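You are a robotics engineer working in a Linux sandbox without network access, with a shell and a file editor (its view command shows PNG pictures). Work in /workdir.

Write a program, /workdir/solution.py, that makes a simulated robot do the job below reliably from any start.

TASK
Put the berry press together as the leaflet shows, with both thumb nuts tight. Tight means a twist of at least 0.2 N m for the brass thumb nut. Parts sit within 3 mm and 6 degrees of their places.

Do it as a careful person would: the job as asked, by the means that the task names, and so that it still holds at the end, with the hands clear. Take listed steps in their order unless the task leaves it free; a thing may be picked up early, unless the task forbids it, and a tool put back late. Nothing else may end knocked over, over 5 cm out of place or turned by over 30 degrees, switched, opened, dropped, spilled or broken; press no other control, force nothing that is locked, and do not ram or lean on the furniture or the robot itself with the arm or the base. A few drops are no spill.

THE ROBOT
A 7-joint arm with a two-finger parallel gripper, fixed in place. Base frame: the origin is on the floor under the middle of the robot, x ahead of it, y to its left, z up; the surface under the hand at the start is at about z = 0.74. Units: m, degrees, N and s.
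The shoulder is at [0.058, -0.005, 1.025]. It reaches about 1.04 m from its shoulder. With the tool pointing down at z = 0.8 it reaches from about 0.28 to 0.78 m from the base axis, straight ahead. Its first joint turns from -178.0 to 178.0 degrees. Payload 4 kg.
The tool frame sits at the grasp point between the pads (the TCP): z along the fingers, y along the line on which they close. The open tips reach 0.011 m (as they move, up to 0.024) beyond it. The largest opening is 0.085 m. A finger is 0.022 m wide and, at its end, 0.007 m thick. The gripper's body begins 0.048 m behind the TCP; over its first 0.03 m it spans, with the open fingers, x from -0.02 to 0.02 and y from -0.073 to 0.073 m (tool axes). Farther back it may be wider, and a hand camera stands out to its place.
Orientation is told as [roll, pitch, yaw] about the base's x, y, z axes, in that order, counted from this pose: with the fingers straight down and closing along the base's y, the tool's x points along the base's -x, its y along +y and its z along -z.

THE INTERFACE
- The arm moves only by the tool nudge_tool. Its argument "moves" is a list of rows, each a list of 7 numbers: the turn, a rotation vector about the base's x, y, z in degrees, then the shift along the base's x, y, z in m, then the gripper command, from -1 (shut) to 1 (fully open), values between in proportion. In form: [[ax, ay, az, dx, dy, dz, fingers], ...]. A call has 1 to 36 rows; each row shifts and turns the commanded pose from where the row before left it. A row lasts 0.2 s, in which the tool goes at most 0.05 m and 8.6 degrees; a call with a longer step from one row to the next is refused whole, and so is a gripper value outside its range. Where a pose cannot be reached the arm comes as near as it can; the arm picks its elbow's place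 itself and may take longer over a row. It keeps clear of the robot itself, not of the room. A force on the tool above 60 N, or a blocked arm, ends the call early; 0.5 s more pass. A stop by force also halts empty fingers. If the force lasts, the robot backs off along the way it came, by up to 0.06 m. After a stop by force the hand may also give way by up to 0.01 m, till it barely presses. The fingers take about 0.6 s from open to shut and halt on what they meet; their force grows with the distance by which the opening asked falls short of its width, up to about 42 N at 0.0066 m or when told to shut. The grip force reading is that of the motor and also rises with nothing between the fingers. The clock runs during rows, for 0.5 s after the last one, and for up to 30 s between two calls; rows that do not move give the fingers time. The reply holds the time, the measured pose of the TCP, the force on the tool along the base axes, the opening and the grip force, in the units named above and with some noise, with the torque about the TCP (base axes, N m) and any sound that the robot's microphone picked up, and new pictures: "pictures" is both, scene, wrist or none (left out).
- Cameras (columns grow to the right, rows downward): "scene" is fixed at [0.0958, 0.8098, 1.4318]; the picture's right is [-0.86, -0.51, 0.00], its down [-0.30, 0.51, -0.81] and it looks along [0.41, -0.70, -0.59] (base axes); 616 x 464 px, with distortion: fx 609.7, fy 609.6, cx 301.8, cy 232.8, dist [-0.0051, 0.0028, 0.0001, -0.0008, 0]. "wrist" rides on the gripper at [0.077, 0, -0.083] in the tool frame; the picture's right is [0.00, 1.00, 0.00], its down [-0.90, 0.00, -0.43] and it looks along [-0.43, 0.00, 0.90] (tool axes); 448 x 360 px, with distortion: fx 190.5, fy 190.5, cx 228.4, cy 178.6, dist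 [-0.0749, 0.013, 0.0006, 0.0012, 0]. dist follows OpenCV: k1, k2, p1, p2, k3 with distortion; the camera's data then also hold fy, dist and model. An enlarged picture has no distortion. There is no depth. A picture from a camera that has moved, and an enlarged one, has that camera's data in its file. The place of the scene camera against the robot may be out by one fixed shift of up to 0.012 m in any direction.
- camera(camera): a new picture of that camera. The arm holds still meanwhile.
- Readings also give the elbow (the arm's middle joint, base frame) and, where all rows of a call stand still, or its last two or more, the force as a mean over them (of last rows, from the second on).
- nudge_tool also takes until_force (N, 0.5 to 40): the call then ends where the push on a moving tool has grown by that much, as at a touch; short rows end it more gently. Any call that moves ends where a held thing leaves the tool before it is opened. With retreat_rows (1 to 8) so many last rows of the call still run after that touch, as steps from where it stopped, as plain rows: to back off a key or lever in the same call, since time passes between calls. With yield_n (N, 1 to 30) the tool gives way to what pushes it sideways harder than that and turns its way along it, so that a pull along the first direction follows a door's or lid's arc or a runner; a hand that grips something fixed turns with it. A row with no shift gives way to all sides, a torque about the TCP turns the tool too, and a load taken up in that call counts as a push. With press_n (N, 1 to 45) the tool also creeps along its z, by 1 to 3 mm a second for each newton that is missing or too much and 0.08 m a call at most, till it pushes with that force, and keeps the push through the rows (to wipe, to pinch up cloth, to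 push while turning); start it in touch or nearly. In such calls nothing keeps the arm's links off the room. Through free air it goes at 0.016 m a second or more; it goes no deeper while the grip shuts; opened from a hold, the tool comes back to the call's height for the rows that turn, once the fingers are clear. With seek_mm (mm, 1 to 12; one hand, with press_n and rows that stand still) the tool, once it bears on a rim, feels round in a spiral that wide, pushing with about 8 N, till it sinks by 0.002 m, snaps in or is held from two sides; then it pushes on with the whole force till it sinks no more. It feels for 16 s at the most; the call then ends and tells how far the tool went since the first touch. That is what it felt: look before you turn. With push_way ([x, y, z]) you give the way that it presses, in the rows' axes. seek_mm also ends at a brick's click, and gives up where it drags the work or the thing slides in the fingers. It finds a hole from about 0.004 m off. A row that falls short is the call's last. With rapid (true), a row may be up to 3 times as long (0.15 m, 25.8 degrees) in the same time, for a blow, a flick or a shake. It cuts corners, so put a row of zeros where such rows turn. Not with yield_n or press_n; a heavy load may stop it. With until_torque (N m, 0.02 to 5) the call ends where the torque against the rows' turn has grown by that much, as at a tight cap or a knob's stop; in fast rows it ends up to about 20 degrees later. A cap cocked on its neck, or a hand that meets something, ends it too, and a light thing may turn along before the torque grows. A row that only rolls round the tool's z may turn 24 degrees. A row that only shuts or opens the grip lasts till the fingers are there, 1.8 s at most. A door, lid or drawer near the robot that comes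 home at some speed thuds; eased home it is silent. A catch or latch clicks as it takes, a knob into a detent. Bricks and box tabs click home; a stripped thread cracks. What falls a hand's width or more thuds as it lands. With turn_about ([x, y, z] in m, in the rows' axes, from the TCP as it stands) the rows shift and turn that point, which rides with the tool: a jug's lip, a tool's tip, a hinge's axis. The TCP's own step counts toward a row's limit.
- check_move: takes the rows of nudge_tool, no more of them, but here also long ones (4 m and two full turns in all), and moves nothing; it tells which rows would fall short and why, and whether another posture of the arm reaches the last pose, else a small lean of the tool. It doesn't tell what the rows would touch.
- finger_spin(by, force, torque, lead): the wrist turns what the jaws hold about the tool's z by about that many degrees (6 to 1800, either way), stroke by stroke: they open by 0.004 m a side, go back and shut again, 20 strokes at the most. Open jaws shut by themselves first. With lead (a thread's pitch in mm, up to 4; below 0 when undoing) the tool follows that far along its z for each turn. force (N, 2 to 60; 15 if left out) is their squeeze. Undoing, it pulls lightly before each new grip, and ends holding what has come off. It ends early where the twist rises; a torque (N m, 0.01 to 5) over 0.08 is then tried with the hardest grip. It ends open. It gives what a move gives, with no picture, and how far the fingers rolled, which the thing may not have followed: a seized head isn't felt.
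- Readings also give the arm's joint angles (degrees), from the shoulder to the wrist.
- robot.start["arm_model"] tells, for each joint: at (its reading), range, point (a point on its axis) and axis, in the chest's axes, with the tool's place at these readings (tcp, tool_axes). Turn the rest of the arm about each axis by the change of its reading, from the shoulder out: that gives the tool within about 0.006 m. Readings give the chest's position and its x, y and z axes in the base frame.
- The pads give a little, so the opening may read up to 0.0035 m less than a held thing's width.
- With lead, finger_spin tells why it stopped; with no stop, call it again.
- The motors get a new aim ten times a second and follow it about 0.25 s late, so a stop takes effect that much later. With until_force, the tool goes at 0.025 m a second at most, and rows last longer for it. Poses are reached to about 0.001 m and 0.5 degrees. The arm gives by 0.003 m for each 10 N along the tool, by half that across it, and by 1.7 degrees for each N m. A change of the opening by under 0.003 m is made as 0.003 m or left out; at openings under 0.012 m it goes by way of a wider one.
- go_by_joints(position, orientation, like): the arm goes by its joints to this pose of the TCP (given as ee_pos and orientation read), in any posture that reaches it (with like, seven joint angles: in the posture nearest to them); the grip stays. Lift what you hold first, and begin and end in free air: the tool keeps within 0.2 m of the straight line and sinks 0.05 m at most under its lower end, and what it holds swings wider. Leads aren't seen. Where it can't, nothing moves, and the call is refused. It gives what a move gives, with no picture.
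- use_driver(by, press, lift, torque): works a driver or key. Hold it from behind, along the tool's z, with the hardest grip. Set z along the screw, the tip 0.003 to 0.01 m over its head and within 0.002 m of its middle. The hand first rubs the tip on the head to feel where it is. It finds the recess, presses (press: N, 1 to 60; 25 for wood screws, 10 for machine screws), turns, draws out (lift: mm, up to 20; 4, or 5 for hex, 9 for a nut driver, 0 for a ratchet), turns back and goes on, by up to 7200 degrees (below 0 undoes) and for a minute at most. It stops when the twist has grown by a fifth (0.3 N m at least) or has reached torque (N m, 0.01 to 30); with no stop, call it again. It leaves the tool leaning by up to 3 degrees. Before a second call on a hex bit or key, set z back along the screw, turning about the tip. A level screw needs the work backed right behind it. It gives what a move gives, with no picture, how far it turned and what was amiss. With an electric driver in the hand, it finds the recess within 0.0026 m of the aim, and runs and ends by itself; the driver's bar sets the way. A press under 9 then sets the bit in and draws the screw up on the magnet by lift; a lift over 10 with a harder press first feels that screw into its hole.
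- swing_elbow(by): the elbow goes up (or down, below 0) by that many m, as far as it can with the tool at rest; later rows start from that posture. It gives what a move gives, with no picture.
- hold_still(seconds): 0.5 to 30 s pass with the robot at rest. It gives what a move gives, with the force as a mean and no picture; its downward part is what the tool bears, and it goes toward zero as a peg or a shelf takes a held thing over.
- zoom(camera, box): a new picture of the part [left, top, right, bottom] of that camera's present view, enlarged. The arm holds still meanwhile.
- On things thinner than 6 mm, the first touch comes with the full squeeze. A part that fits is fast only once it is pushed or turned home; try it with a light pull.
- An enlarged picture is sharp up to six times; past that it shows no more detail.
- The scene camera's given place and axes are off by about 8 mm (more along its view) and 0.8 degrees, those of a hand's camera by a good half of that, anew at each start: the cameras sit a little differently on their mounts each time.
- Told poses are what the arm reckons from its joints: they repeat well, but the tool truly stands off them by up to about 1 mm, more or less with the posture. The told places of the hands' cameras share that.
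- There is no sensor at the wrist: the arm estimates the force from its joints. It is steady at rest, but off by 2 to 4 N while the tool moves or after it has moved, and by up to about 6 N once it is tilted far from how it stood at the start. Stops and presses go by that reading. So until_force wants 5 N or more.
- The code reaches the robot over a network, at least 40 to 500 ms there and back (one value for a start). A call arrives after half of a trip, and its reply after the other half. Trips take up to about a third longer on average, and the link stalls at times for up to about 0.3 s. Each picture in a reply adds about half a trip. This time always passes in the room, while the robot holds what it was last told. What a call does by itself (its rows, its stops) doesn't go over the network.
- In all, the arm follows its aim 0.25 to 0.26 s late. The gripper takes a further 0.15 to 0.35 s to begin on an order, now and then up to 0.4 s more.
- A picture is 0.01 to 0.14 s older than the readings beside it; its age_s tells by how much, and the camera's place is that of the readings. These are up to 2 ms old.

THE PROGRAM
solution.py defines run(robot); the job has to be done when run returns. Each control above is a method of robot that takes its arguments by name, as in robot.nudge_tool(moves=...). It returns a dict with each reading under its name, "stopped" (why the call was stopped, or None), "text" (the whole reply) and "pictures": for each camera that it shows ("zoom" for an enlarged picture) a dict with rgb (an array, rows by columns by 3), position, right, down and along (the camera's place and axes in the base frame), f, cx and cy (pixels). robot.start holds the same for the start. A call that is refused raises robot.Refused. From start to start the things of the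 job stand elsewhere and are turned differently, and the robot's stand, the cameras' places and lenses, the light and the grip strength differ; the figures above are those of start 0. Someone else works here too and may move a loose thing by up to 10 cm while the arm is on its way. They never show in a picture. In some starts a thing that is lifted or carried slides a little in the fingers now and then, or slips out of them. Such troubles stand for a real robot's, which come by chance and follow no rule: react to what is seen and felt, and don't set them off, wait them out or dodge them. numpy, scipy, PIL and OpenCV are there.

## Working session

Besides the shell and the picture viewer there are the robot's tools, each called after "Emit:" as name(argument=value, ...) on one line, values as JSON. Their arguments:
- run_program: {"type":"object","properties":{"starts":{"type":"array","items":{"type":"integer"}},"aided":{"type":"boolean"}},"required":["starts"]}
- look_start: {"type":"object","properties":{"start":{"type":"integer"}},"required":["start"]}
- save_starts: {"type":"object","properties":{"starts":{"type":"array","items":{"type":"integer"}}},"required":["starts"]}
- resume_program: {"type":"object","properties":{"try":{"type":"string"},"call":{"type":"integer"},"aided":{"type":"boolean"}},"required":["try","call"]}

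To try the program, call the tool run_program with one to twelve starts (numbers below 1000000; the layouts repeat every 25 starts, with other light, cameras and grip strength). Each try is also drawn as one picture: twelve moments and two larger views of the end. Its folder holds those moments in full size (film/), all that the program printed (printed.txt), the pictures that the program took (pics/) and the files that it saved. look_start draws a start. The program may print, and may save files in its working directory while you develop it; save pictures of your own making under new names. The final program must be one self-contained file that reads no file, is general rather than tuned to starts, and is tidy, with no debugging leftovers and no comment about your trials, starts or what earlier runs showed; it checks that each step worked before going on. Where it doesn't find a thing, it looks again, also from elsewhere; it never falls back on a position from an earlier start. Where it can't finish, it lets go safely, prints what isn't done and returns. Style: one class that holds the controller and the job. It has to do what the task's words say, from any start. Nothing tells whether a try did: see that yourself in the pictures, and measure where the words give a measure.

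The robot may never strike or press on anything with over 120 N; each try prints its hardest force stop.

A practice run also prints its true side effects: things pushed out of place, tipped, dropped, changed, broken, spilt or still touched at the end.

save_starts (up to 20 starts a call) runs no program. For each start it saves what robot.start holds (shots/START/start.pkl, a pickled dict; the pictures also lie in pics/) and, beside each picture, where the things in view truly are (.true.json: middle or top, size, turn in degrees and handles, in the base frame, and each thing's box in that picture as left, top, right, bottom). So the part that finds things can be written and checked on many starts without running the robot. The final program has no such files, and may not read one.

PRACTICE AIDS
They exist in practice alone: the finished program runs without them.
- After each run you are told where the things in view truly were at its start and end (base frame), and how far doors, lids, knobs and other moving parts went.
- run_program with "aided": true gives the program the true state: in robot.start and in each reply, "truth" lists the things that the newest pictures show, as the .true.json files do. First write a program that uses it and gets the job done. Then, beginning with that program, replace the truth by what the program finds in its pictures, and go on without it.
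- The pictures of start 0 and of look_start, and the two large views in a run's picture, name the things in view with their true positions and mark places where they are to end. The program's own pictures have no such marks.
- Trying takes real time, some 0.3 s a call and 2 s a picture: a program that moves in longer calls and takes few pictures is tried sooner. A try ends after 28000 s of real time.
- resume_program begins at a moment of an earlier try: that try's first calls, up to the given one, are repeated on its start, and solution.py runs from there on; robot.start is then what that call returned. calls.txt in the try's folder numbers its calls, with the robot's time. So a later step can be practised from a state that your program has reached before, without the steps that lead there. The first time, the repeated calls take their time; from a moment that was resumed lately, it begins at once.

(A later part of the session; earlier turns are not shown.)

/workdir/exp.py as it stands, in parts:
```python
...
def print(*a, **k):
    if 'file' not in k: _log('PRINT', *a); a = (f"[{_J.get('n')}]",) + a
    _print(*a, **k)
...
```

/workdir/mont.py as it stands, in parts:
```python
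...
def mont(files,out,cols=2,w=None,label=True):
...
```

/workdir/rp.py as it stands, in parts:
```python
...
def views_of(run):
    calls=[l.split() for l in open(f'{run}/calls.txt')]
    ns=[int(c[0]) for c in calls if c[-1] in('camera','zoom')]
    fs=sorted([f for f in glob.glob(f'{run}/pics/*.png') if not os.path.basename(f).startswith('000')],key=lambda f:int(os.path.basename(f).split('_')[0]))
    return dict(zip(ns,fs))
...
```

View /workdir/runs/030_start1142/film.png

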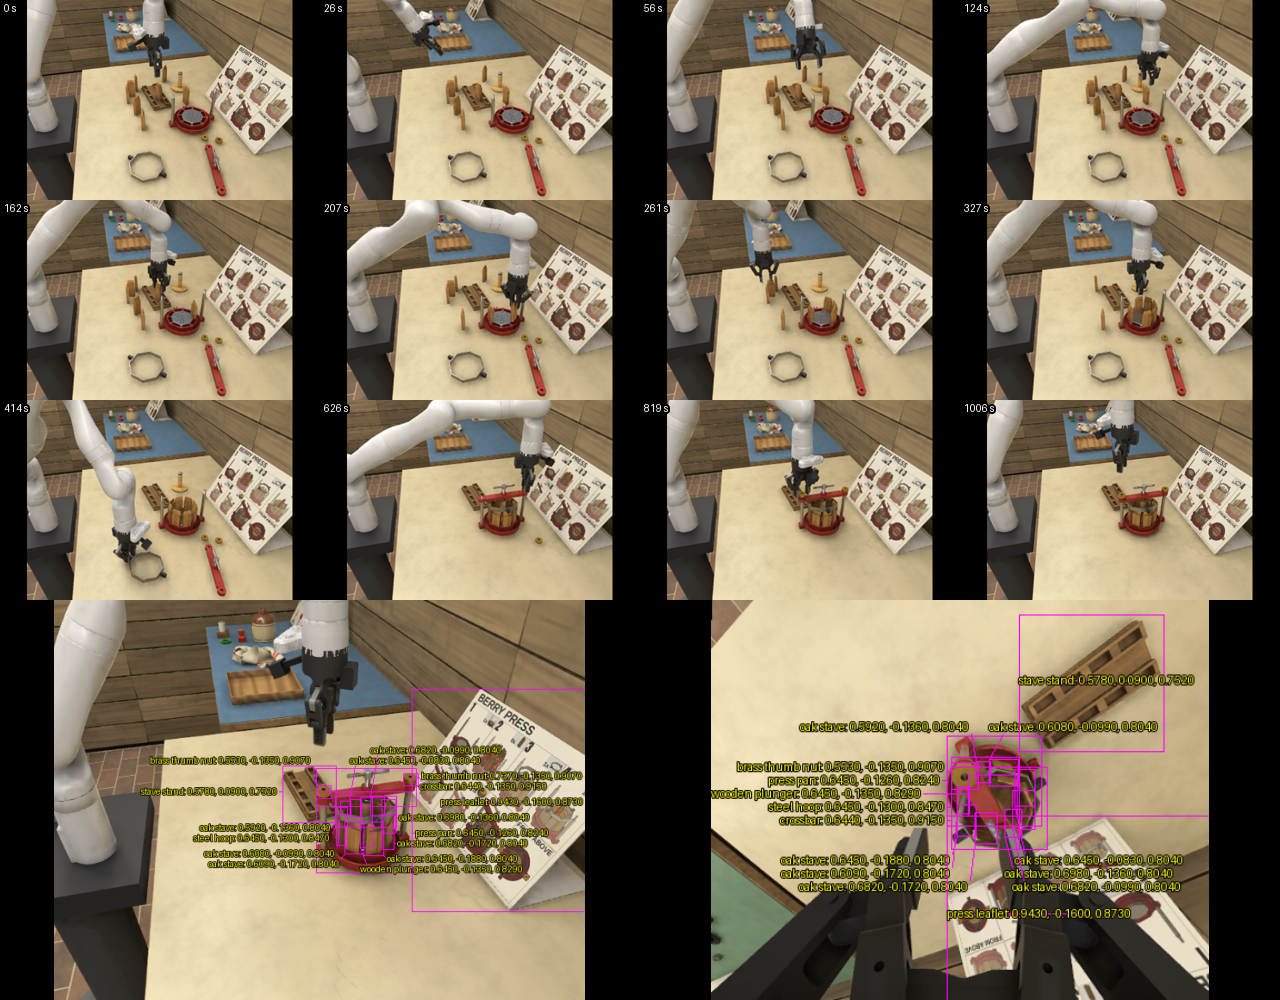

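View /workdir/runs/030_start1041/film.png

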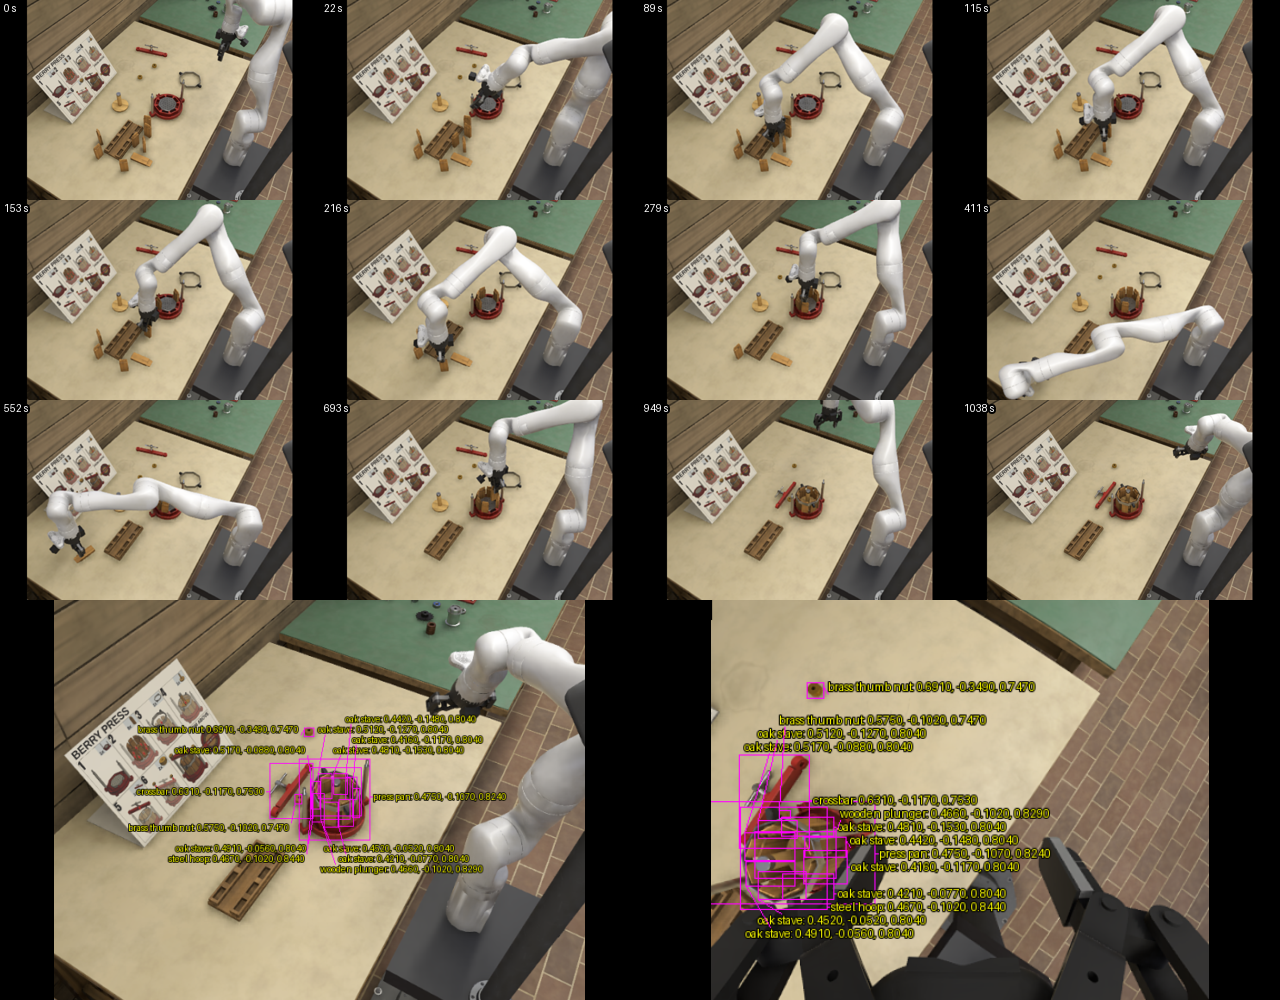

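```bash
cd /workdir && cat rp.py mont.py && ls runs/030_start1142/pics | wc -l && sed -n 195,293p runs/030_start1142/calls.txt | tr '\n' ';' && cat src/b_parts.py
```

```text
import json,glob,os,re,pickle,sys
import numpy as np, cv2
exec(open('/tmp/clean.py').read()) if os.path.exists('/tmp/clean.py') else None
def views_of(run):
    calls=[l.split() for l in open(f'{run}/calls.txt')]
    ns=[int(c[0]) for c in calls if c[-1] in('camera','zoom')]
    fs=sorted([f for f in glob.glob(f'{run}/pics/*.png') if not os.path.basename(f).startswith('000')],key=lambda f:int(os.path.basename(f).split('_')[0]))
    return dict(zip(ns,fs))
def load(f,opening,lens=None):
    d=json.load(open(f[:-4]+'.json')); d['rgb']=cv2.imread(f)[...,::-1].copy()
    v=make_view(d); v.opening=opening
    w=make_view({**d})
    return v
def ov(view,items,s=2):
    im=cv2.resize(view.rgb[...,::-1],None,fx=s,fy=s,interpolation=cv2.INTER_CUBIC)
    ts=[Record(body=b,frame=f) for b,f in items]
    for i,t in enumerate(ts):
        for p in outline(view,t.body,t.frame,[o for o in ts if o is not t],3.0).pixels:
            cv2.circle(im,tuple(int(round(v*16)) for v in (p+.5)*s-.5),12,[(0,255,0),(255,255,0)][i%2],-1,cv2.LINE_AA,4)
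    return im
def fmt(f): return f"({f[0,3]*1000:.1f},{f[1,3]*1000:.1f},{f[2,3]*1000:.1f} r{np.degrees(rotvec(f[:3,:3])).round(1).tolist()})"
def setup(run,s,pan):
    st=pickle.load(open(f'shots/{s}/start.pkl','rb'))
    tool=pose(st["ee_pos"],Rotation.from_euler("xyz",st["orientation"],degrees=True).as_matrix()@TOOL_DOWN)
    mount=inverse(tool)@make_view(st['pictures']['wrist']).told
    V=views_of(run); ns=sorted(V)
    def get(n,opening,lens=None):
        v=load(V[n],opening); v.tool=v.told@inverse(mount)
        if lens is not None: v.frame=nudged(v.told,lens)
        return v
    vs=[get(n,85) for n in ns[:15]]
    f=polish(vs[:10],make_thing(PAN,pan),[]).frame
    c=calibrate(vs[10:]+vs[:10],PAN.body,f)
    return get,c
KINDS={k.name:k for k in (PAN,LEAFLET,STAND)+PARTS}
def state(run,n):
    d=pickle.load(open(f'{run}/s{n:04d}.pkl','rb')); v=Record(**d['view'],rgb=cv2.imdecode(d['png'],1)); v.slopes=None
    j=BerryPress.__new__(BerryPress); j.table=d['table']; j.lens_error=d['lens']; j.things=[make_thing(KINDS[k],f) for k,f in d['things']]; j.press=j.things[0]
    j.seats=[Record(kind=k,frame=f,filled=False) for k in PARTS for f in k.seats]
    for s,fl in zip(j.seats,d['filled']):
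        s.filled=fl
        if fl:
            parts=[moved(p,s.frame) for p in s.kind.body.parts]
            if s.kind is HOOP or s.kind is PLUNGER: parts=[Record(**{**vars(p),'edges':p.edges[:0]}) for p in parts]
            j.press.body=shape(j.press.body.parts+parts)
    j.load=d['load'] and Record(kind=KINDS[d['load'][0]],body=KINDS[d['load'][0]].body,frame=d['load'][1],unsquared=[])
    return j,v
import sys, cv2, numpy as np
def mont(files,out,cols=2,w=None,label=True):
    ims=[cv2.imread(f) if isinstance(f,str) else f for f in files]
    if w: ims=[cv2.resize(i,(w,int(i.shape[0]*w/i.shape[1])),interpolation=cv2.INTER_AREA if w<i.shape[1] else cv2.INTER_CUBIC) for i in ims]
    H=max(i.shape[0] for i in ims);W=max(i.shape[1] for i in ims)
    rows=(len(ims)+cols-1)//cols
    M=np.zeros((rows*H,cols*W,3),np.uint8)
    for k,i in enumerate(ims):
        r,c=divmod(k,cols);M[r*H:r*H+i.shape[0],c*W:c*W+i.shape[1]]=i
        if label and isinstance(files[k],str): cv2.putText(M,files[k].split('/')[-1][:-4],(c*W+3,r*H+14),0,0.45,(255,0,255),1)
    cv2.imwrite(out,M)
if __name__=='__main__':
    mont(sys.argv[4:],sys.argv[1],int(sys.argv[2]),int(sys.argv[3]) or None)
184
195 433.7 s nudge_tool;196 435.4 s nudge_tool;197 437.3 s nudge_tool;198 437.8 s zoom;199 444.3 s nudge_tool;200 444.7 s camera;201 445.4 s zoom;202 448.6 s nudge_tool;203 450.1 s nudge_tool;204 456.2 s nudge_tool;205 456.6 s zoom;206 459.0 s nudge_tool;207 459.4 s zoom;208 461.2 s nudge_tool;209 462.3 s nudge_tool;210 463.8 s nudge_tool;211 467.5 s nudge_tool;212 469.0 s nudge_tool;213 471.0 s nudge_tool;214 472.9 s nudge_tool;215 473.3 s zoom;216 479.2 s nudge_tool;217 479.6 s camera;218 480.3 s zoom;219 484.7 s nudge_tool;220 486.8 s nudge_tool;221 494.2 s nudge_tool;222 494.6 s zoom;223 497.0 s nudge_tool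;224 497.4 s zoom;225 499.1 s nudge_tool;226 500.2 s nudge_tool;227 501.9 s nudge_tool;228 503.6 s nudge_tool;229 505.1 s nudge_tool;230 507.8 s nudge_tool;231 510.1 s nudge_tool;232 510.5 s zoom;233 515.5 s nudge_tool;234 516.0 s camera;235 516.7 s zoom;236 519.8 s nudge_tool;237 521.4 s nudge_tool;238 528.2 s nudge_tool;239 528.6 s zoom;240 531.0 s nudge_tool;241 531.4 s zoom;242 533.3 s nudge_tool;243 534.5 s nudge_tool;244 536.2 s nudge_tool;245 556.7 s finger_spin;246 557.9 s nudge_tool;247 559.8 s nudge_tool;248 563.6 s nudge_tool;249 564.0 s zoom;250 567.2 s nudge_tool;251 626.4 s finger_spin;252 685.9 s finger_spin;253 729.0 s finger_spin;254 748.3 s finger_spin;255 750.4 s nudge_tool;256 750.8 s zoom;257 755.9 s nudge_tool;258 756.3 s camera;259 757.0 s zoom;260 760.1 s nudge_tool;261 762.4 s nudge_tool;262 765.7 s nudge_tool;263 766.1 s zoom;264 767.8 s nudge_tool;265 769.7 s nudge_tool;266 771.7 s nudge_tool;267 773.6 s nudge_tool;268 774.1 s zoom;269 777.5 s nudge_tool;270 777.9 s camera;271 778.6 s zoom;272 781.8 s nudge_tool;273 784.0 s nudge_tool;274 791.3 s nudge_tool;275 791.7 s zoom;276 794.1 s nudge_tool;277 794.5 s zoom;278 796.1 s nudge_tool;279 797.2 s nudge_tool;280 798.9 s nudge_tool;281 819.1 s finger_spin;282 820.2 s nudge_tool;283 822.1 s nudge_tool;284 825.7 s nudge_tool;285 826.1 s zoom;286 829.3 s nudge_tool;287 879.5 s finger_spin;288 938.4 s finger_spin;289 990.9 s finger_spin;290 1000.6 s finger_spin;291 1002.7 s nudge_tool;292 1003.1 s zoom;293 1005.4 s nudge_tool;# ---------------------------------------------------------------- the hand, in the tool frame

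LENS = pose([0.077, 0.0, -0.083],
            np.array([[0, 1, 0], [-0.9021, 0, -0.4316], [-0.4316, 0, 0.9021]]).T)


def tip_length(opening):
    """How far the finger tips reach beyond the TCP at this opening."""
    return np.sqrt(0.0575 ** 2 - (opening / 2 - 0.0057) ** 2) - 0.033


@functools.lru_cache(maxsize=None)
def hand_shape(millimetres, whole=True):
    """The hand at an opening: all of it, or only what its own camera can see."""
    half, tip = millimetres / 2, tip_length(millimetres * MM) / MM
    parts = [prism(ring(41, 12), -150, -85), prism(rectangle(44, 76), -100, -48 if whole else -54)]
    if whole:
        parts += [prism(ring(48, 12), -330, -150), prism(rectangle(24, 38) - [50, 0], -128, -72),
                  prism(rectangle(62, 40) + [70, 0], -122, -72),
                  prism(rectangle(55, 96) + [57, 0], -185, -125)]
    pad = rectangle(7.5, 38) + [half + 3.75, tip - 19]
    back = np.array([[half + 7, tip - 5], [half + 7, tip - 46], [half + 15, tip - 46], [half + 13.5, tip - 8]])
    inner = np.array([[half, tip - 38], [3, -80], [25, -85], [half + 18, tip - 46], [half + 14, tip - 38]])
    outer = np.array([[half + 14, tip - 38], [25, -98], [min(half + 52, 70), -98],
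                      [min(half + 54, 73), -72], [half + 32, tip - 44]])
    for side in (90, -90):
        at = turn(z=side) @ turn(x=90)
        parts += [prism(pad, -11, 11, at=at), prism(back, -9, 9, at=at),
                  prism(inner, -19.5, 19.5, at=at), prism(outer, -14, 14, at=at)]
    return shape(parts)


def hand(opening):
    return hand_shape(round(opening / MM))


# ---------------------------------------------------------------- the things, each standing on z = 0

LEAFLET_FACE = turn(x=62)


def pan_shape():
    """x runs through the rods. The spout may be on either side, so it is there twice, undrawn."""
    parts = [prism(ring(82, 48), 0, 25, drawn="st"), marking(ring(78.9, 48), 25),
             prism(octagon(65), 25, 38, drawn="st"), marking(octagon(44.6), 38)]
    holes = np.concatenate([[[0, 0]]] + [ring(12 * k, 6 * k, 0) for k in (1, 2, 3)])
    parts += [marking(ring(1.9, 10) + hole, 38) for hole in holes]
    pocket = np.array([[47, 17.2], [61.3, 17.2], [61.3, -17.2], [47, -17.2]])
    parts += [marking(pocket, 38, turn(z=angle), closed=False) for angle in range(0, 360, 45)]
    for side in (0, 180):
        at = turn(z=side) @ shift(ROD)
        parts += [prism(rectangle(25.4, 28), 0, 19.5, at=at), prism(ring(7), 19.5, 145.7, at=at),
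                  prism(ring(4), 145.7, 166, at=at, drawn="s"),
                  prism(ring(4), 166, 168.8, ring(2.6), at=at, drawn="st"),
                  prism(rectangle(22, 22) + [0, 90], 0, 22, at=turn(z=side), drawn="")]
    return shape(parts)


def stave_shape():
    body, tongue = rectangle(34, 14), rectangle(32, 6)
    return shape([prism(rectangle(32, 12), 0, 2, body, drawn="b"), prism(body, 2, 82),
                  prism(tongue, 82, 94, drawn="bs"), prism(tongue, 94, 100, rectangle(28, 2), drawn="st")])


def hoop_shape():
    """The lugs lie on y."""
    outer, inner = octagon(59.9), octagon(57.5)
    parts = [prism(np.array([outer[k - 1], outer[k], inner[k], inner[k - 1]]), 0, 16, drawn="")
             for k in range(8)]
    parts += [marking(edge, height) for edge in (outer, inner) for height in (0, 16)]
    lug = np.array([[6, 1.9], [6, 14.2], [4.2, 16], [-4.2, 16], [-6, 14.2], [-6, 1.9], [-4.2, 0.1], [4.2, 0.1]])
    for side in (0, 180):
        at = turn(z=side) @ turn(x=90)
        parts += [prism(lug, 59.9, 80.2, at=at, drawn="st"),
                  prism(lug, 80.2, 82, np.clip(lug, [-4.2, 1.9], [4.2, 14.2]), at=at, drawn="st")]
    return shape(parts)


def plunger_shape():
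    return shape([prism(ring(43.6, 48), 0, 11.6), prism(ring(11), 11.6, 92, drawn="bs"),
                  prism(ring(11.4), 92, 100.8)])


def crossbar_shape():
    parts = [prism(rectangle(157.6, 25), 0, 13.6), prism(ring(12), 13.6, 22),
             prism(ring(6), 22, 44, drawn="s"), prism(ring(9), 44, 58),
             prism(ring(4), -43.3, 43.3, at=shift(z=0.052) @ turn(y=90))]
    for side in (-1, 1):
        at = shift(side * ROD)
        parts += [prism(ring(13.95), 0, 14, at=at), marking(ring(4.45), 14, at)]
    return shape(parts)


def nut_shape():
    return shape([prism(ring(13.5), 3.5, 14.5), marking(ring(4.3), 14.5),
                  prism(ring(10.8), 0, 3.5, drawn="bs"), marking(ring(4.3), 0, turn(x=180))])


def stand_shape():
    parts = [prism(rectangle(208, 88), 0, 12, drawn="t")]
    for y in (-30, 30):
        parts.append(prism(rectangle(199, 25.5) + [0, y], 12, 24.5))
        parts += [marking(rectangle(35.5, 15.5) + [x, y], 24.5) for x in (-75, -25, 25, 75)]
    return shape(parts)


def leaflet_shape():
    """A board that leans back towards y from its lower edge, and the prop behind it."""
    prop = np.array([[8, 0], [195, 0], [142, 255]])
    return shape([prism(rectangle(421, 297) + [0, 148.5], -2, 0, at=LEAFLET_FACE),
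                  prism(prop, -205, 205, at=turn(z=90) @ turn(x=90), drawn="")])
```

```bash
cd /workdir && cat src/[a-h]*.py > /tmp/clean.py && sed -n 178,198p runs/030_start1142/calls.txt | tr '\n' ';' && python - <<'E'
from rp import *
from mont import mont
V=views_of('runs/030_start1142')
ns=[n for n in V if 180<=n<=232]
print(ns)
mont([V[n] for n in ns if n not in(200,217,201,218)][:12],'/tmp/m.png',4,400)
E
```

```text
178 399.2 s nudge_tool;179 401.1 s nudge_tool;180 403.0 s nudge_tool;181 403.4 s zoom;182 409.3 s nudge_tool;183 409.7 s camera;184 410.4 s zoom;185 413.5 s nudge_tool;186 415.1 s nudge_tool;187 422.9 s nudge_tool;188 423.4 s zoom;189 425.8 s nudge_tool;190 426.2 s zoom;191 427.8 s nudge_tool;192 428.9 s nudge_tool;193 430.6 s nudge_tool;194 432.2 s nudge_tool;195 433.7 s nudge_tool;196 435.4 s nudge_tool;197 437.3 s nudge_tool;198 437.8 s zoom;[181, 183, 184, 188, 190, 198, 200, 201, 205, 207, 215, 217, 218, 222, 224, 232]
```

View /tmp/m.png

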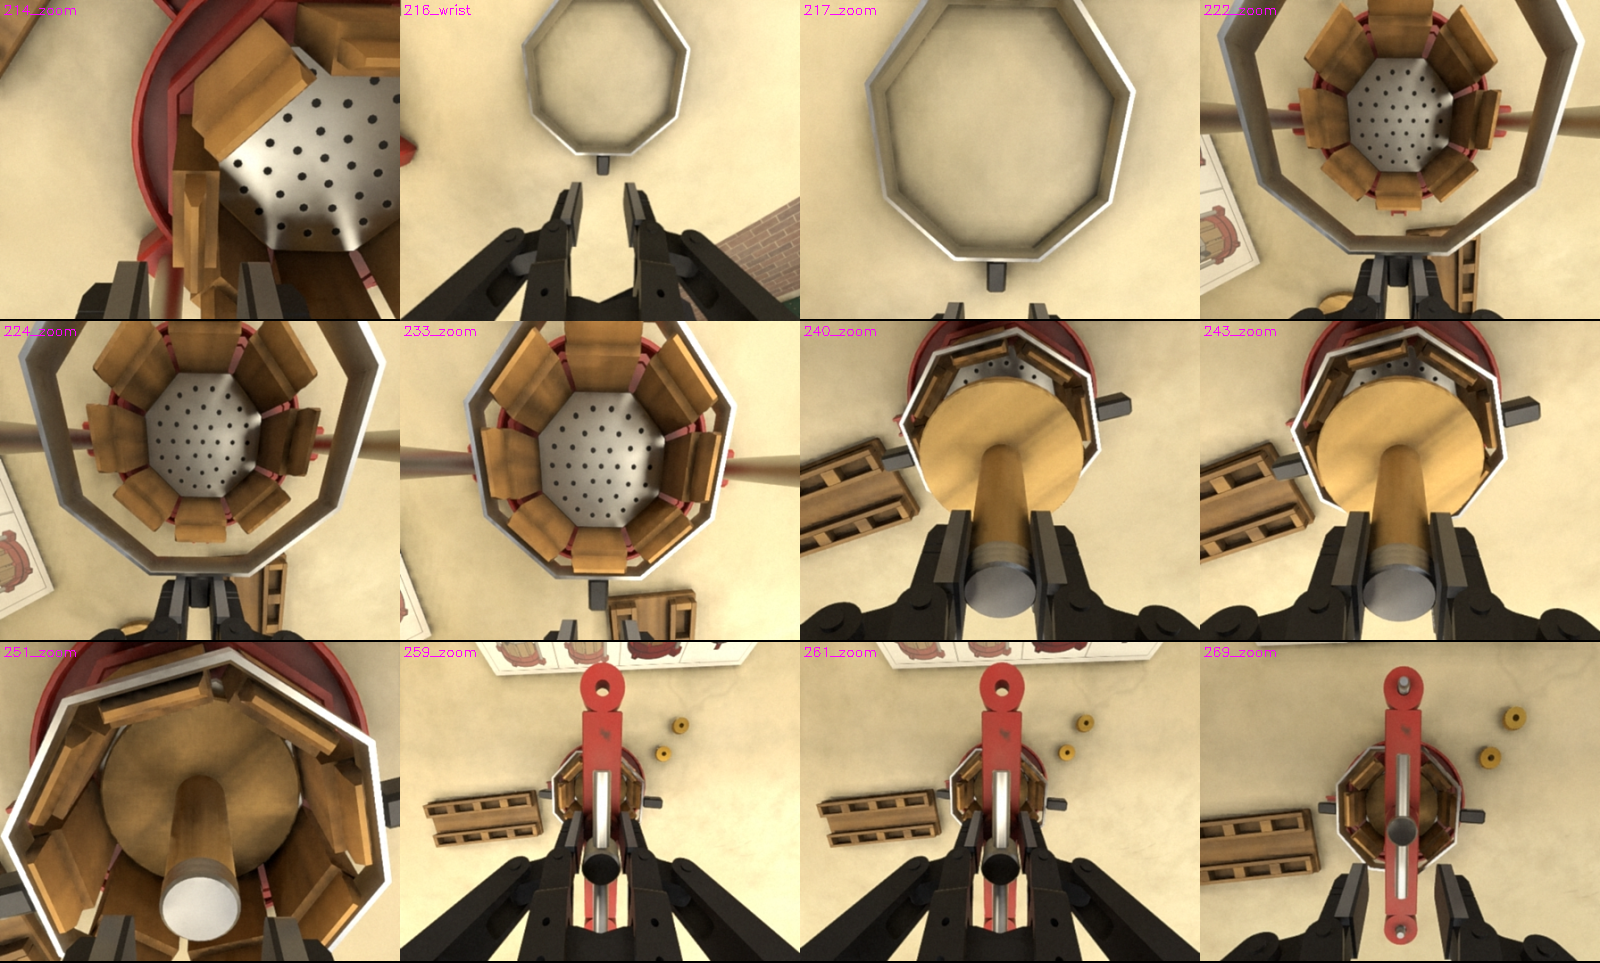

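```bash
cd /workdir && python - <<'E'
from rp import *
from mont import mont
V=views_of('runs/030_start1142')
ns=sorted(V); print(ns[-22:])
mont([V[n] for n in (198,215,232,256,285,292)],'/tmp/m.png',3,640)
E
```

```text
[215, 217, 218, 222, 224, 232, 234, 235, 239, 241, 249, 256, 258, 259, 263, 268, 270, 271, 275, 277, 285, 292]
```

View /tmp/m.png

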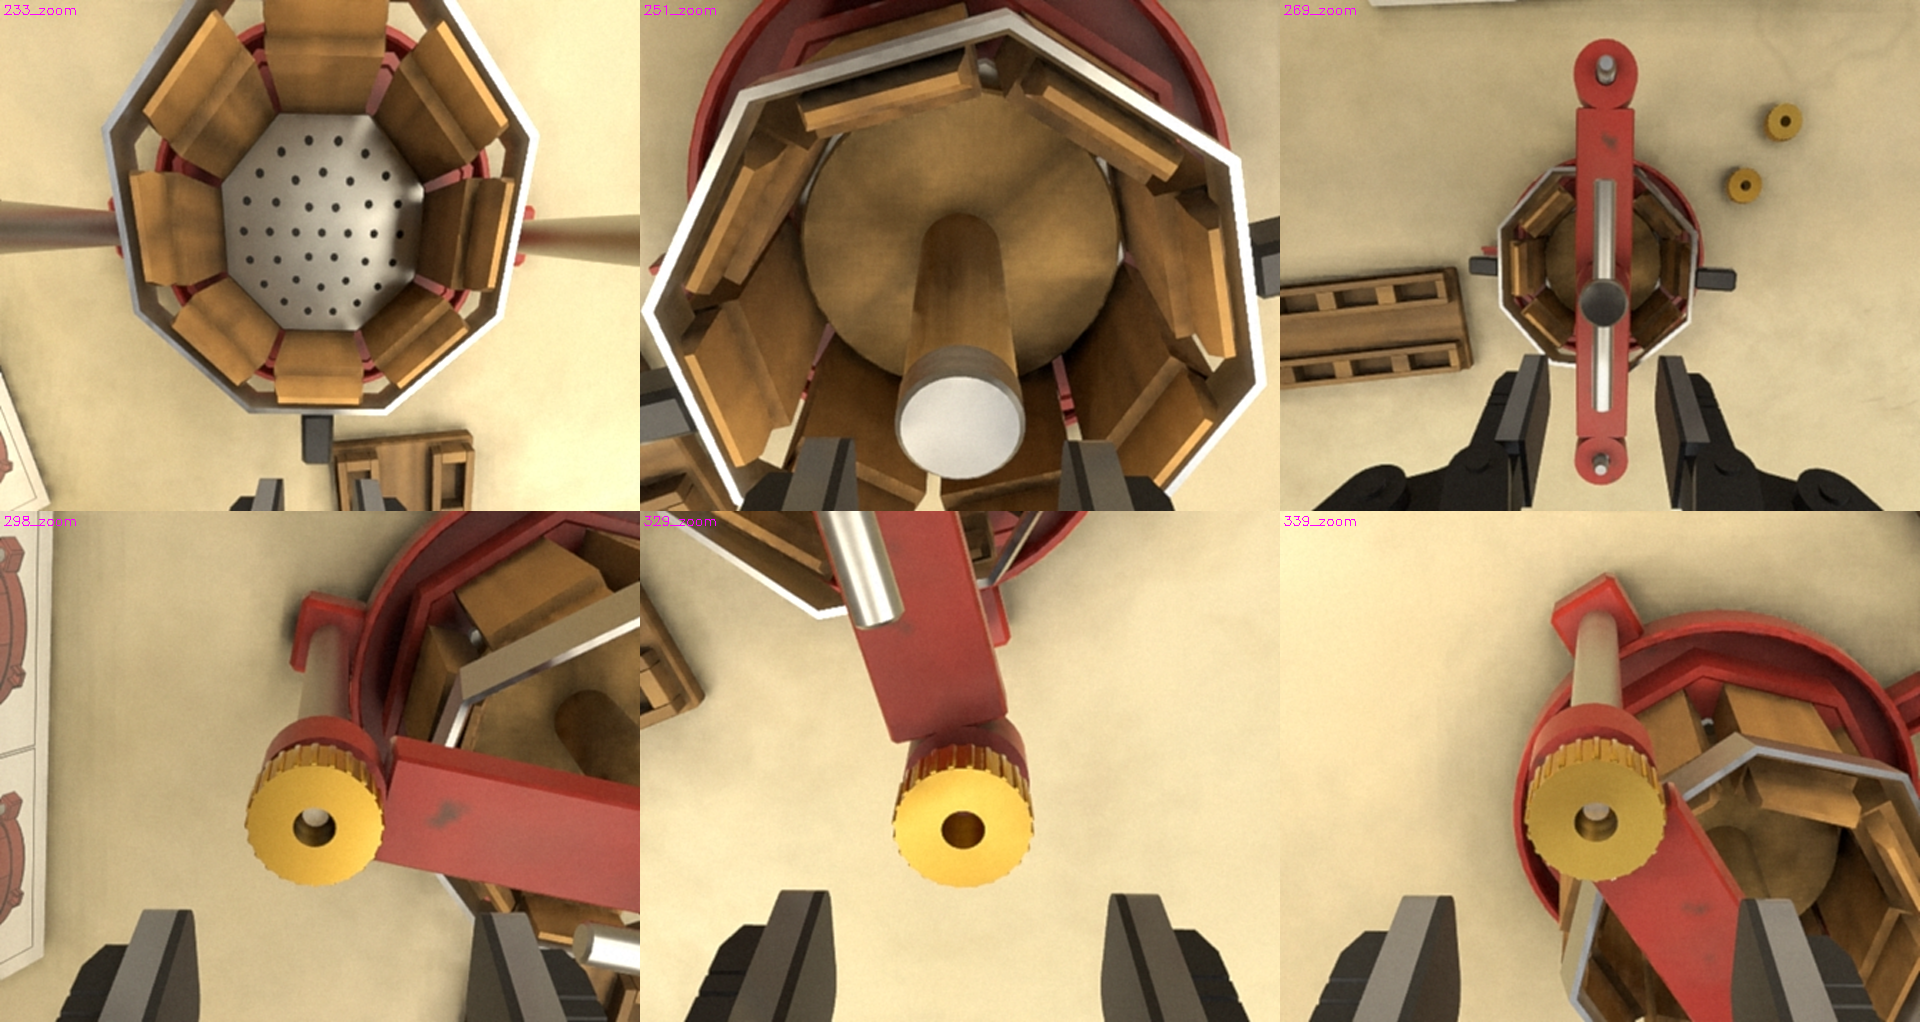

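Emit:
save_starts(starts=[1142,1041])

```text
shots/1142: start.pkl, pics/000_scene.true.json, pics/000_wrist.true.json
shots/1041: start.pkl, pics/000_scene.true.json, pics/000_wrist.true.json
```

```bash
cd /workdir && sed -n 70,201p src/c_vision.py && cat src/d_search.py
```

```text
    sight = apply(inverse(frame), eye) - (start + end) / 2
    a, b = (unit(sight) * left).sum(1), (unit(sight) * right).sum(1)
    shown = np.flatnonzero((a * b < 0) | ((a > 0) & (b > 0) & body.crease))
    span = project(view, apply(frame, end[shown])) - project(view, apply(frame, start[shown]))
    length = np.minimum(np.linalg.norm(span, axis=1), 1500)
    total = np.cumsum(length)
    marks = np.arange(spacing / 2, total[-1] if len(total) else 0, spacing)
    k = np.searchsorted(total, marks)
    edge, part = shown[k], 1 - (total[k] - marks) / length[k]
    local = start[edge] + part[:, None] * (end[edge] - start[edge])
    points = apply(frame, local)
    pixels = project(view, points)
    keep = within(view, pixels, 3)
    blockers = [(body, frame, 0.1 * MM)] + [(other.body, other.frame, -0.7 * MM) for other in others]
    if view.tool is not None:
        blockers.append((hand_shape(view.opening, False), view.tool, 0.0))
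    for other, at, margin in blockers:
        keep[keep] = ~hidden(eye, points[keep], other, at, margin)
    normals = unit(span[k])[:, ::-1] * [1, -1]
    return Record(view=view, local=local[keep], pixels=pixels[keep], normals=normals[keep])


def find_edges(line, reach):
    """Adds the picture's best edges within reach (pixels) across each outline point."""
    step = 0.5 if reach <= 8 else 1.0
    offsets = np.arange(-reach - step, reach + 1.5 * step, step)
    normals = line.normals[:, None]
    across = line.pixels[:, None] + offsets[:, None] * normals
    along = 1.2 * normals[..., ::-1] * [1, -1]
    strength = sum(edge_strength(line.view, across + k * along, normals) for k in (-1, 0, 1)) / 3
    before, here, after = strength[:, :-2], strength[:, 1:-1], strength[:, 2:]
    peaks = np.where((here > before) & (here >= after), np.maximum(here - 0.008, 0), 0)
    places = offsets[1:-1] + step * np.clip(
        0.5 * (after - before) / np.maximum(2 * here - before - after, 1e-9), -1, 1)
    best = np.argsort(-peaks, axis=1)[:, :6]
    peaks = np.take_along_axis(peaks, best, 1)
    line.found, line.trust = np.take_along_axis(places, best, 1), peaks / (peaks + 0.03)
    return line


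def match(line, offset, width):
    """Weight of each outline point and the edge it is drawn to, once it has moved so far across."""
    liking = line.trust * np.exp(-0.5 * ((line.found - offset[:, None]) / np.reshape(width, (-1, 1))) ** 2)
    total = liking.sum(1)
    return total / (total + 0.25), (liking * line.found).sum(1) / (total + 1e-9)


def across(line, frame, camera=None):
    """How far each outline point moves across the outline when the body takes this frame."""
    return ((project(line.view, apply(frame, line.local), camera) - line.pixels) * line.normals).sum(1)


def spread(x, y, z, about_x, about_y, about_z):
    """How uncertain a pose is, given in mm and degrees."""
    return np.r_[np.array([x, y, z]) * MM, np.radians([about_x, about_y, about_z])]


def best_guesses(edges, slopes, reach):
    """The few steps, out of many drawn from the prior, that put the outline nearest to edges."""
    steps = np.random.default_rng(0).normal(size=(4000, 6)) * 1.1
    steps[0] = 0
    bins = np.linspace(-1, 1, 61)
    few = slice(None, None, len(slopes) // 300 + 1)
    gaps = edges.found[few, None] / reach[few, None, None] - bins[:, None]
    liking = (edges.trust[few, None] * np.exp(-0.5 * (gaps / 0.07) ** 2)).max(2)
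    index = np.round((slopes[few] @ steps.T / reach[few, None] + 1) * 30).astype(int)
    total = np.take_along_axis(liking, np.clip(index, 0, 60), 1).mean(0)
    return steps[np.argsort(0.004 * (steps ** 2).sum(1) - total)[:8]]


def fit(views, body, frame, doubt, others=(), about=None):
    """Moves the body until its outline lies on the pictures' edges.

    doubt is the spread of its pose along and about the axes of about (default: upright, in its
    middle). The result's score is the share of the outline that found an edge.
    """
    about = shift(*apply(frame, body.middle)) if about is None else about
    held = inverse(about) @ frame
    state, score, lines = np.zeros(6), 0.0, []
    for first in (True, False, False):
        at = nudged(about, state * doubt) @ held
        lines = [line for line in (outline(view, body, at, others) for view in views) if len(line.local)]
        if sum(len(line.local) for line in lines) < 12:
            return Record(frame=at, score=0.0, lines=[])
        slopes, reach, sharp = [], [], []
        for line in lines:
            slope = np.stack([across(line, nudged(about, (state + step) * doubt) @ held) * 100
                              for step in np.eye(6) / 100], 1)
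            scale = line.view.focal[0] / np.linalg.norm(line.view.frame[:3, 3] - apply(at, body.middle))
            width = max(0.6, 0.25 * MM * scale)
            wide = np.clip(2.5 * np.linalg.norm(slope, axis=1).max(), 4 * width, 70) if first else 4 * width
            find_edges(line, wide)
            slopes.append(slope)
            reach.append(np.full(len(slope), wide))
            sharp.append(np.full(len(slope), width))
        slopes, reach, sharp = np.concatenate(slopes), np.concatenate(reach), np.concatenate(sharp)
        edges = Record(found=np.concatenate([line.found for line in lines]),
                       trust=np.concatenate([line.trust for line in lines]))
        results = []
        for step in best_guesses(edges, slopes, reach) if first else [np.zeros(6)]:
            for width in np.geomspace(np.maximum(reach / 9, 1.5 * sharp), sharp, 7):
                weight, target = match(edges, slopes @ step, width)
                pull = slopes.T * weight / width ** 2 / max(4, len(weight) / 40)
                step = np.linalg.solve(pull @ slopes + np.eye(6), pull @ target - state)
            results.append((weight.mean() - 0.004 * (state + step) @ (state + step), weight.mean(), step))
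        _, score, step = max(results, key=lambda result: result[0])
        state = state + step
    return Record(frame=nudged(about, state * doubt) @ held, score=score, lines=lines)


def calibrate(views, body, frame):
    """The wrist camera's mounting error and the body's frame, from views of it from many sides."""
    lines = []
    for view in views:
        found = fit([view], body, frame, spread(5, 5, 3, 0.5, 0.5, 2))
        if found.score > 0.4 and len(found.lines[0].local) > 60:
            line = found.lines[0]
            line.weight, line.target = match(line, across(line, found.frame), 0.7)
            lines.append(line)

    def placed(state):
        return shift(*state[6:9]) @ frame @ turn(z=np.degrees(state[9]))

    def misfit(state):
        wobble = state[10:].reshape(-1, 3)
        errors = [(across(line, shift(*own) @ placed(state), nudged(line.view.told, state[:6])) - line.target)
                  * np.sqrt(line.weight / line.weight.sum() * 100) for line, own in zip(lines, wobble)]
        return np.concatenate(errors + [state[:6] / spread(4, 4, 4, 0.5, 0.5, 0.5), wobble.ravel() / (0.3 * MM),
                                        [(placed(state)[2, 3] - TABLE_HEIGHT) / TABLE_DOUBT]])

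    state = least_squares(misfit, np.zeros(10 + 3 * len(lines)), x_scale=1e-3).x
    return Record(lens_error=state[:6], frame=placed(state), count=len(lines), wobble=state[10:].reshape(-1, 3))
# ---------------------------------------------------------------- finding things on the table

def silhouette(view, body, frame, grow):
    """Mask of the pixels that the body covers, grown by some pixels."""
    mask = np.zeros(view.rgb.shape[:2], np.uint8)
    ahead = view.frame[:3, 3] + 0.01 * view.frame[:3, 2]
    part = np.linspace(0, 1, 8)[:, None, None, None]
    for solid in body.solids:
        corners = apply(frame, solid.corners)
        points = (corners[:, None] * part + corners * (1 - part)).reshape(-1, 3) if len(corners) < 12 else corners
        pixels = project(view, points[(points - ahead) @ view.frame[:3, 2] > 0])
        if len(pixels):
            cv2.fillConvexPoly(mask, cv2.convexHull(np.round(pixels).astype(np.int32)), 1)
    return cv2.dilate(mask, np.ones((2 * grow + 1, 2 * grow + 1), np.uint8)) > 0


def relative_colour(view, clear):
    """Each pixel's lightness, redness and yellowness less those of the table top there."""
    red, green, blue = cv2.split(np.log(cv2.GaussianBlur(view.rgb.astype(np.float32), (0, 0), 0.6) + 8))
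    colour = np.stack([(red + green) / 2, red - green, green - blue], -1)
    rows, columns = np.mgrid[-1:1:clear.shape[0] * 1j, -1:1:clear.shape[1] * 1j].astype(np.float32)
    terms = np.stack([rows ** i * columns ** j for i in range(4) for j in range(4 - i)], -1)
    few = clear & (np.add.outer(np.arange(clear.shape[0]) % 4, np.arange(clear.shape[1]) % 4) == 0)
    values, basis = colour[few], terms[few]
    typical = np.median(values[values[:, 0] >= np.median(values[:, 0])], 0)
    off = values - typical
    for slack in (0.4, 0.25, 0.15, 0.12):
        weight = np.exp(-0.5 * ((off / [slack, 0.04, 0.06]) ** 2).sum(1)) + 1e-12
        weighted = basis.T * weight / weight.sum()
        model = np.linalg.solve(weighted @ basis + 2e-3 * np.eye(10), weighted @ (values - typical))
        off = values - typical - basis @ model
    return cv2.split((colour - typical - terms @ model).astype(np.float32))


def ramp(values, none, full):
    """Rises from 0 at none to 1 at full."""
    return np.clip((values - none) / (full - none), 0, 1)


def read_colours(view):
    """Adds a map for each material: 1 where it shows, -1 on bare table, 0 where it may be hidden."""
    clear = ~silhouette(view, hand_shape(view.opening, False), view.tool, 3)
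    light, red, yellow = relative_colour(view, clear)
    thin = ramp(cv2.morphologyEx(light, cv2.MORPH_BLACKHAT, np.ones((11, 11), np.uint8)), 0.1, 0.25)
    grey = ramp(red, 0.11, 0.06) * ramp(yellow, 0.16, 0.09)
    glare = np.maximum(ramp(light, 0.07, 0.14), ramp(yellow, -0.05, -0.11) * ramp(light, -0.15, -0.05))
    bare = grey * ramp(yellow, -0.12, -0.06) * ramp(light, -0.6, -0.35) * (1 - thin) * (1 - glare)
    brown = ramp(red, 0.04, 0.09) * ramp(red, 0.55, 0.42)
    materials = {"paint": ramp(red, 0.3, 0.45) * ramp(yellow, 0.3, 0.15),
                 "wood": brown * ramp(yellow, 0.07, 0.13),
                 "oak": brown * ramp(yellow, 0.19, 0.27) * ramp(red, 0.1, 0.16),
                 "brass": np.maximum(ramp(yellow, 0.15, 0.3) * ramp(red - yellow / 2, 0.06, 0.0), glare),
                 "steel": thin * grey, "any": 1 - bare}
    view.maps = {name: ((shown - bare) * clear).astype(np.float32) for name, shown in materials.items()}
    view.maps["seen"] = clear.astype(np.float32)
    return view


def account_for(views, thing):
    """Takes a thing that has been found out of the maps of its materials."""
    for view in views:
        covered = silhouette(view, thing.body, thing.frame, 1)
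        for name in thing.kind.materials:
            view.maps[name][covered] = np.minimum(view.maps[name][covered], 0)


def support(views, kind, frame):
    """How well the colours in and around a thing at this frame agree with it, from -1 to 1."""
    total = 0.0
    for name, weight, points in kind.probes:
        pixels = [project(view, apply(frame, points)) for view in views]
        shown, seen = (sum(sample(view.maps[key], at) for view, at in zip(views, pixels)) for key in (name, "seen"))
        total += weight * (shown / (seen + 0.5)).mean()
    return total


def candidates(views, kind, stances, centre):
    """The frames at which the kind's colours fit best, tried cell by cell all over the table."""
    count, border = 440, 96
    steps = (np.arange(0, count, 8) + 3.5 - count / 2) * CELL
    coarse = np.stack(np.meshgrid(steps, steps, [0.0]), -1)[:, :, 0] + centre

    @functools.lru_cache(maxsize=None)
    def layer(name, level):
        shown, seen = np.zeros((2, count, count), np.float32)
        for view in views:
            pixels = project(view, coarse + 2 * level * CELL * UP).astype(np.float32)
            pixels[~within(view, pixels, -300)] = np.nan
            pixels = cv2.patchNaNs(cv2.resize(pixels, (count, count)), -9)
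            shown += cv2.remap(view.maps[name], pixels, None, cv2.INTER_LINEAR)
            seen += cv2.remap(view.maps["seen"], pixels, None, cv2.INTER_LINEAR)
        return np.pad(shown / (seen + 0.5), border)

    found = []
    for stance in stances:
        period = kind.period if lean(stance) < 1 else 360
        turns = np.ceil(np.radians(period) * girth(kind.body, stance) / (1.5 * CELL))
        yaws = np.linspace(0, period, int(turns), endpoint=False)
        best, best_yaw = np.zeros((2, count, count), np.float32)
        for yaw in yaws:
            total = np.zeros_like(best)
            for name, weight, points in kind.probes:
                cells = np.round(apply(turn(z=yaw) @ stance, points) / CELL / [1, 1, 2]).astype(int)
                for x, y, level in cells + [border, border, 0]:
                    cv2.scaleAdd(layer(name, max(level, 0))[y:y + count, x:x + count],
                                 weight / len(cells), total, total)
            np.putmask(best_yaw, total > best, yaw)
            best = np.maximum(best, total)
        for row, column in np.argwhere((best == cv2.dilate(best, np.ones((5, 5), np.uint8))) & (best > 0.15)):
            place = centre + CELL * np.array([column - count / 2, row - count / 2, 0])
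            found.append((best[row, column], shift(*place) @ turn(z=best_yaw[row, column]) @ stance))
    return [frame for _, frame in sorted(found, key=lambda pair: -pair[0])]


def make_thing(kind, frame):
    return Record(kind=kind, body=kind.body, frame=frame)


def overlaps(thing, others):
    """Whether a good part of the thing lies inside another."""
    inner = apply(thing.frame, np.concatenate([points for _, weight, points in thing.kind.probes if weight > 0]))
    return any((distance_to(inner, other.body, other.frame) < 0).mean() > 0.22 for other in others)


def refit(views, thing, others, loose=0.0, scale=1.0):
    """The thing fitted to the pictures as it rests; loose (0 to 1) also frees its height and lean."""
    tip = 0.1 + 1.5 * loose * np.degrees(CELL / thing.body.radius)
    doubt = spread(3, 3, 0.6 + 4 * loose, tip, tip, np.degrees(CELL / girth(thing.body, thing.frame))) * scale
    found = fit(views, thing.body, thing.frame, doubt, [other for other in others if other is not thing])
    return Record(kind=thing.kind, body=thing.body, frame=found.frame, score=found.score,
                  shown=sum(len(line.local) for line in found.lines))


def polish(views, thing, others, loose=0.0):
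    """The best of several fits that begin a little turned or shifted."""
    middle = shift(*apply(thing.frame, thing.body.middle))
    step = np.degrees(2 * CELL / girth(thing.body, thing.frame))
    starts = [middle @ turn(z=k * step) @ inverse(middle) @ thing.frame for k in (0, -1, 1, -2, 2)]
    longest = np.eye(3)[np.argmax(thing.body.high - thing.body.low)]
    starts += [shift(*(thing.frame[:3, :3] @ longest)[:2] * k * CELL) @ thing.frame for k in (-3, 3)]
    best = max((refit(views, Record(**{**vars(thing), "frame": start}), others, loose) for start in starts),
               key=lambda result: result.score)
    return refit(views, best, others, loose, 0.3)


def lookalikes(thing):
    """The thing, and the thing end for end where that has much the same outline and could rest so."""
    middle = shift(*thing.body.middle)
    frames = [thing.frame @ middle @ flip @ inverse(middle) for flip in thing.kind.flips]
    return [thing] + [make_thing(thing.kind, frame) for frame in frames if thing.kind is NUT or lean(frame) < 120]


def find(views, kind, count, known, centre, awkward=False):
    """Up to count things of a kind, other than the known ones: on the table or the stand, or anyhow."""
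    stands = [thing for thing in known if thing.kind is STAND]
    trials = []
    for frame in candidates(views, kind, kind.awkward if awkward else kind.stances, centre):
        thing = make_thing(kind, frame)
        if len(trials) >= (40 if awkward else 4) + 5 * count:
            break
        if lowest(kind.body, frame) > centre[2] + 5 * MM and not awkward:
            foot = [[*apply(frame, kind.body.middle)[:2], centre[2] + 6 * MM]]
            if not any(distance_to(foot, stand.body, stand.frame)[0] < 0 for stand in stands):
                continue
        if not overlaps(thing, known):
            trials += [refit(views, alike, known, float(awkward)) for alike in lookalikes(thing)]
    for trial in trials:
        trial.support = support(views, kind, trial.frame)
    found = []
    for trial in sorted(trials, key=lambda trial: -2 * trial.score - trial.support):
        if len(found) < count and trial.support > 0.2 and not overlaps(trial, known + found):
            best = polish(views, trial, known + found, float(awkward))
            if best.score > 0.4 and best.score + support(views, kind, best.frame) > 0.8:
                found.append(best)
    for thing in found:
        account_for(views, thing)
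    return found
```

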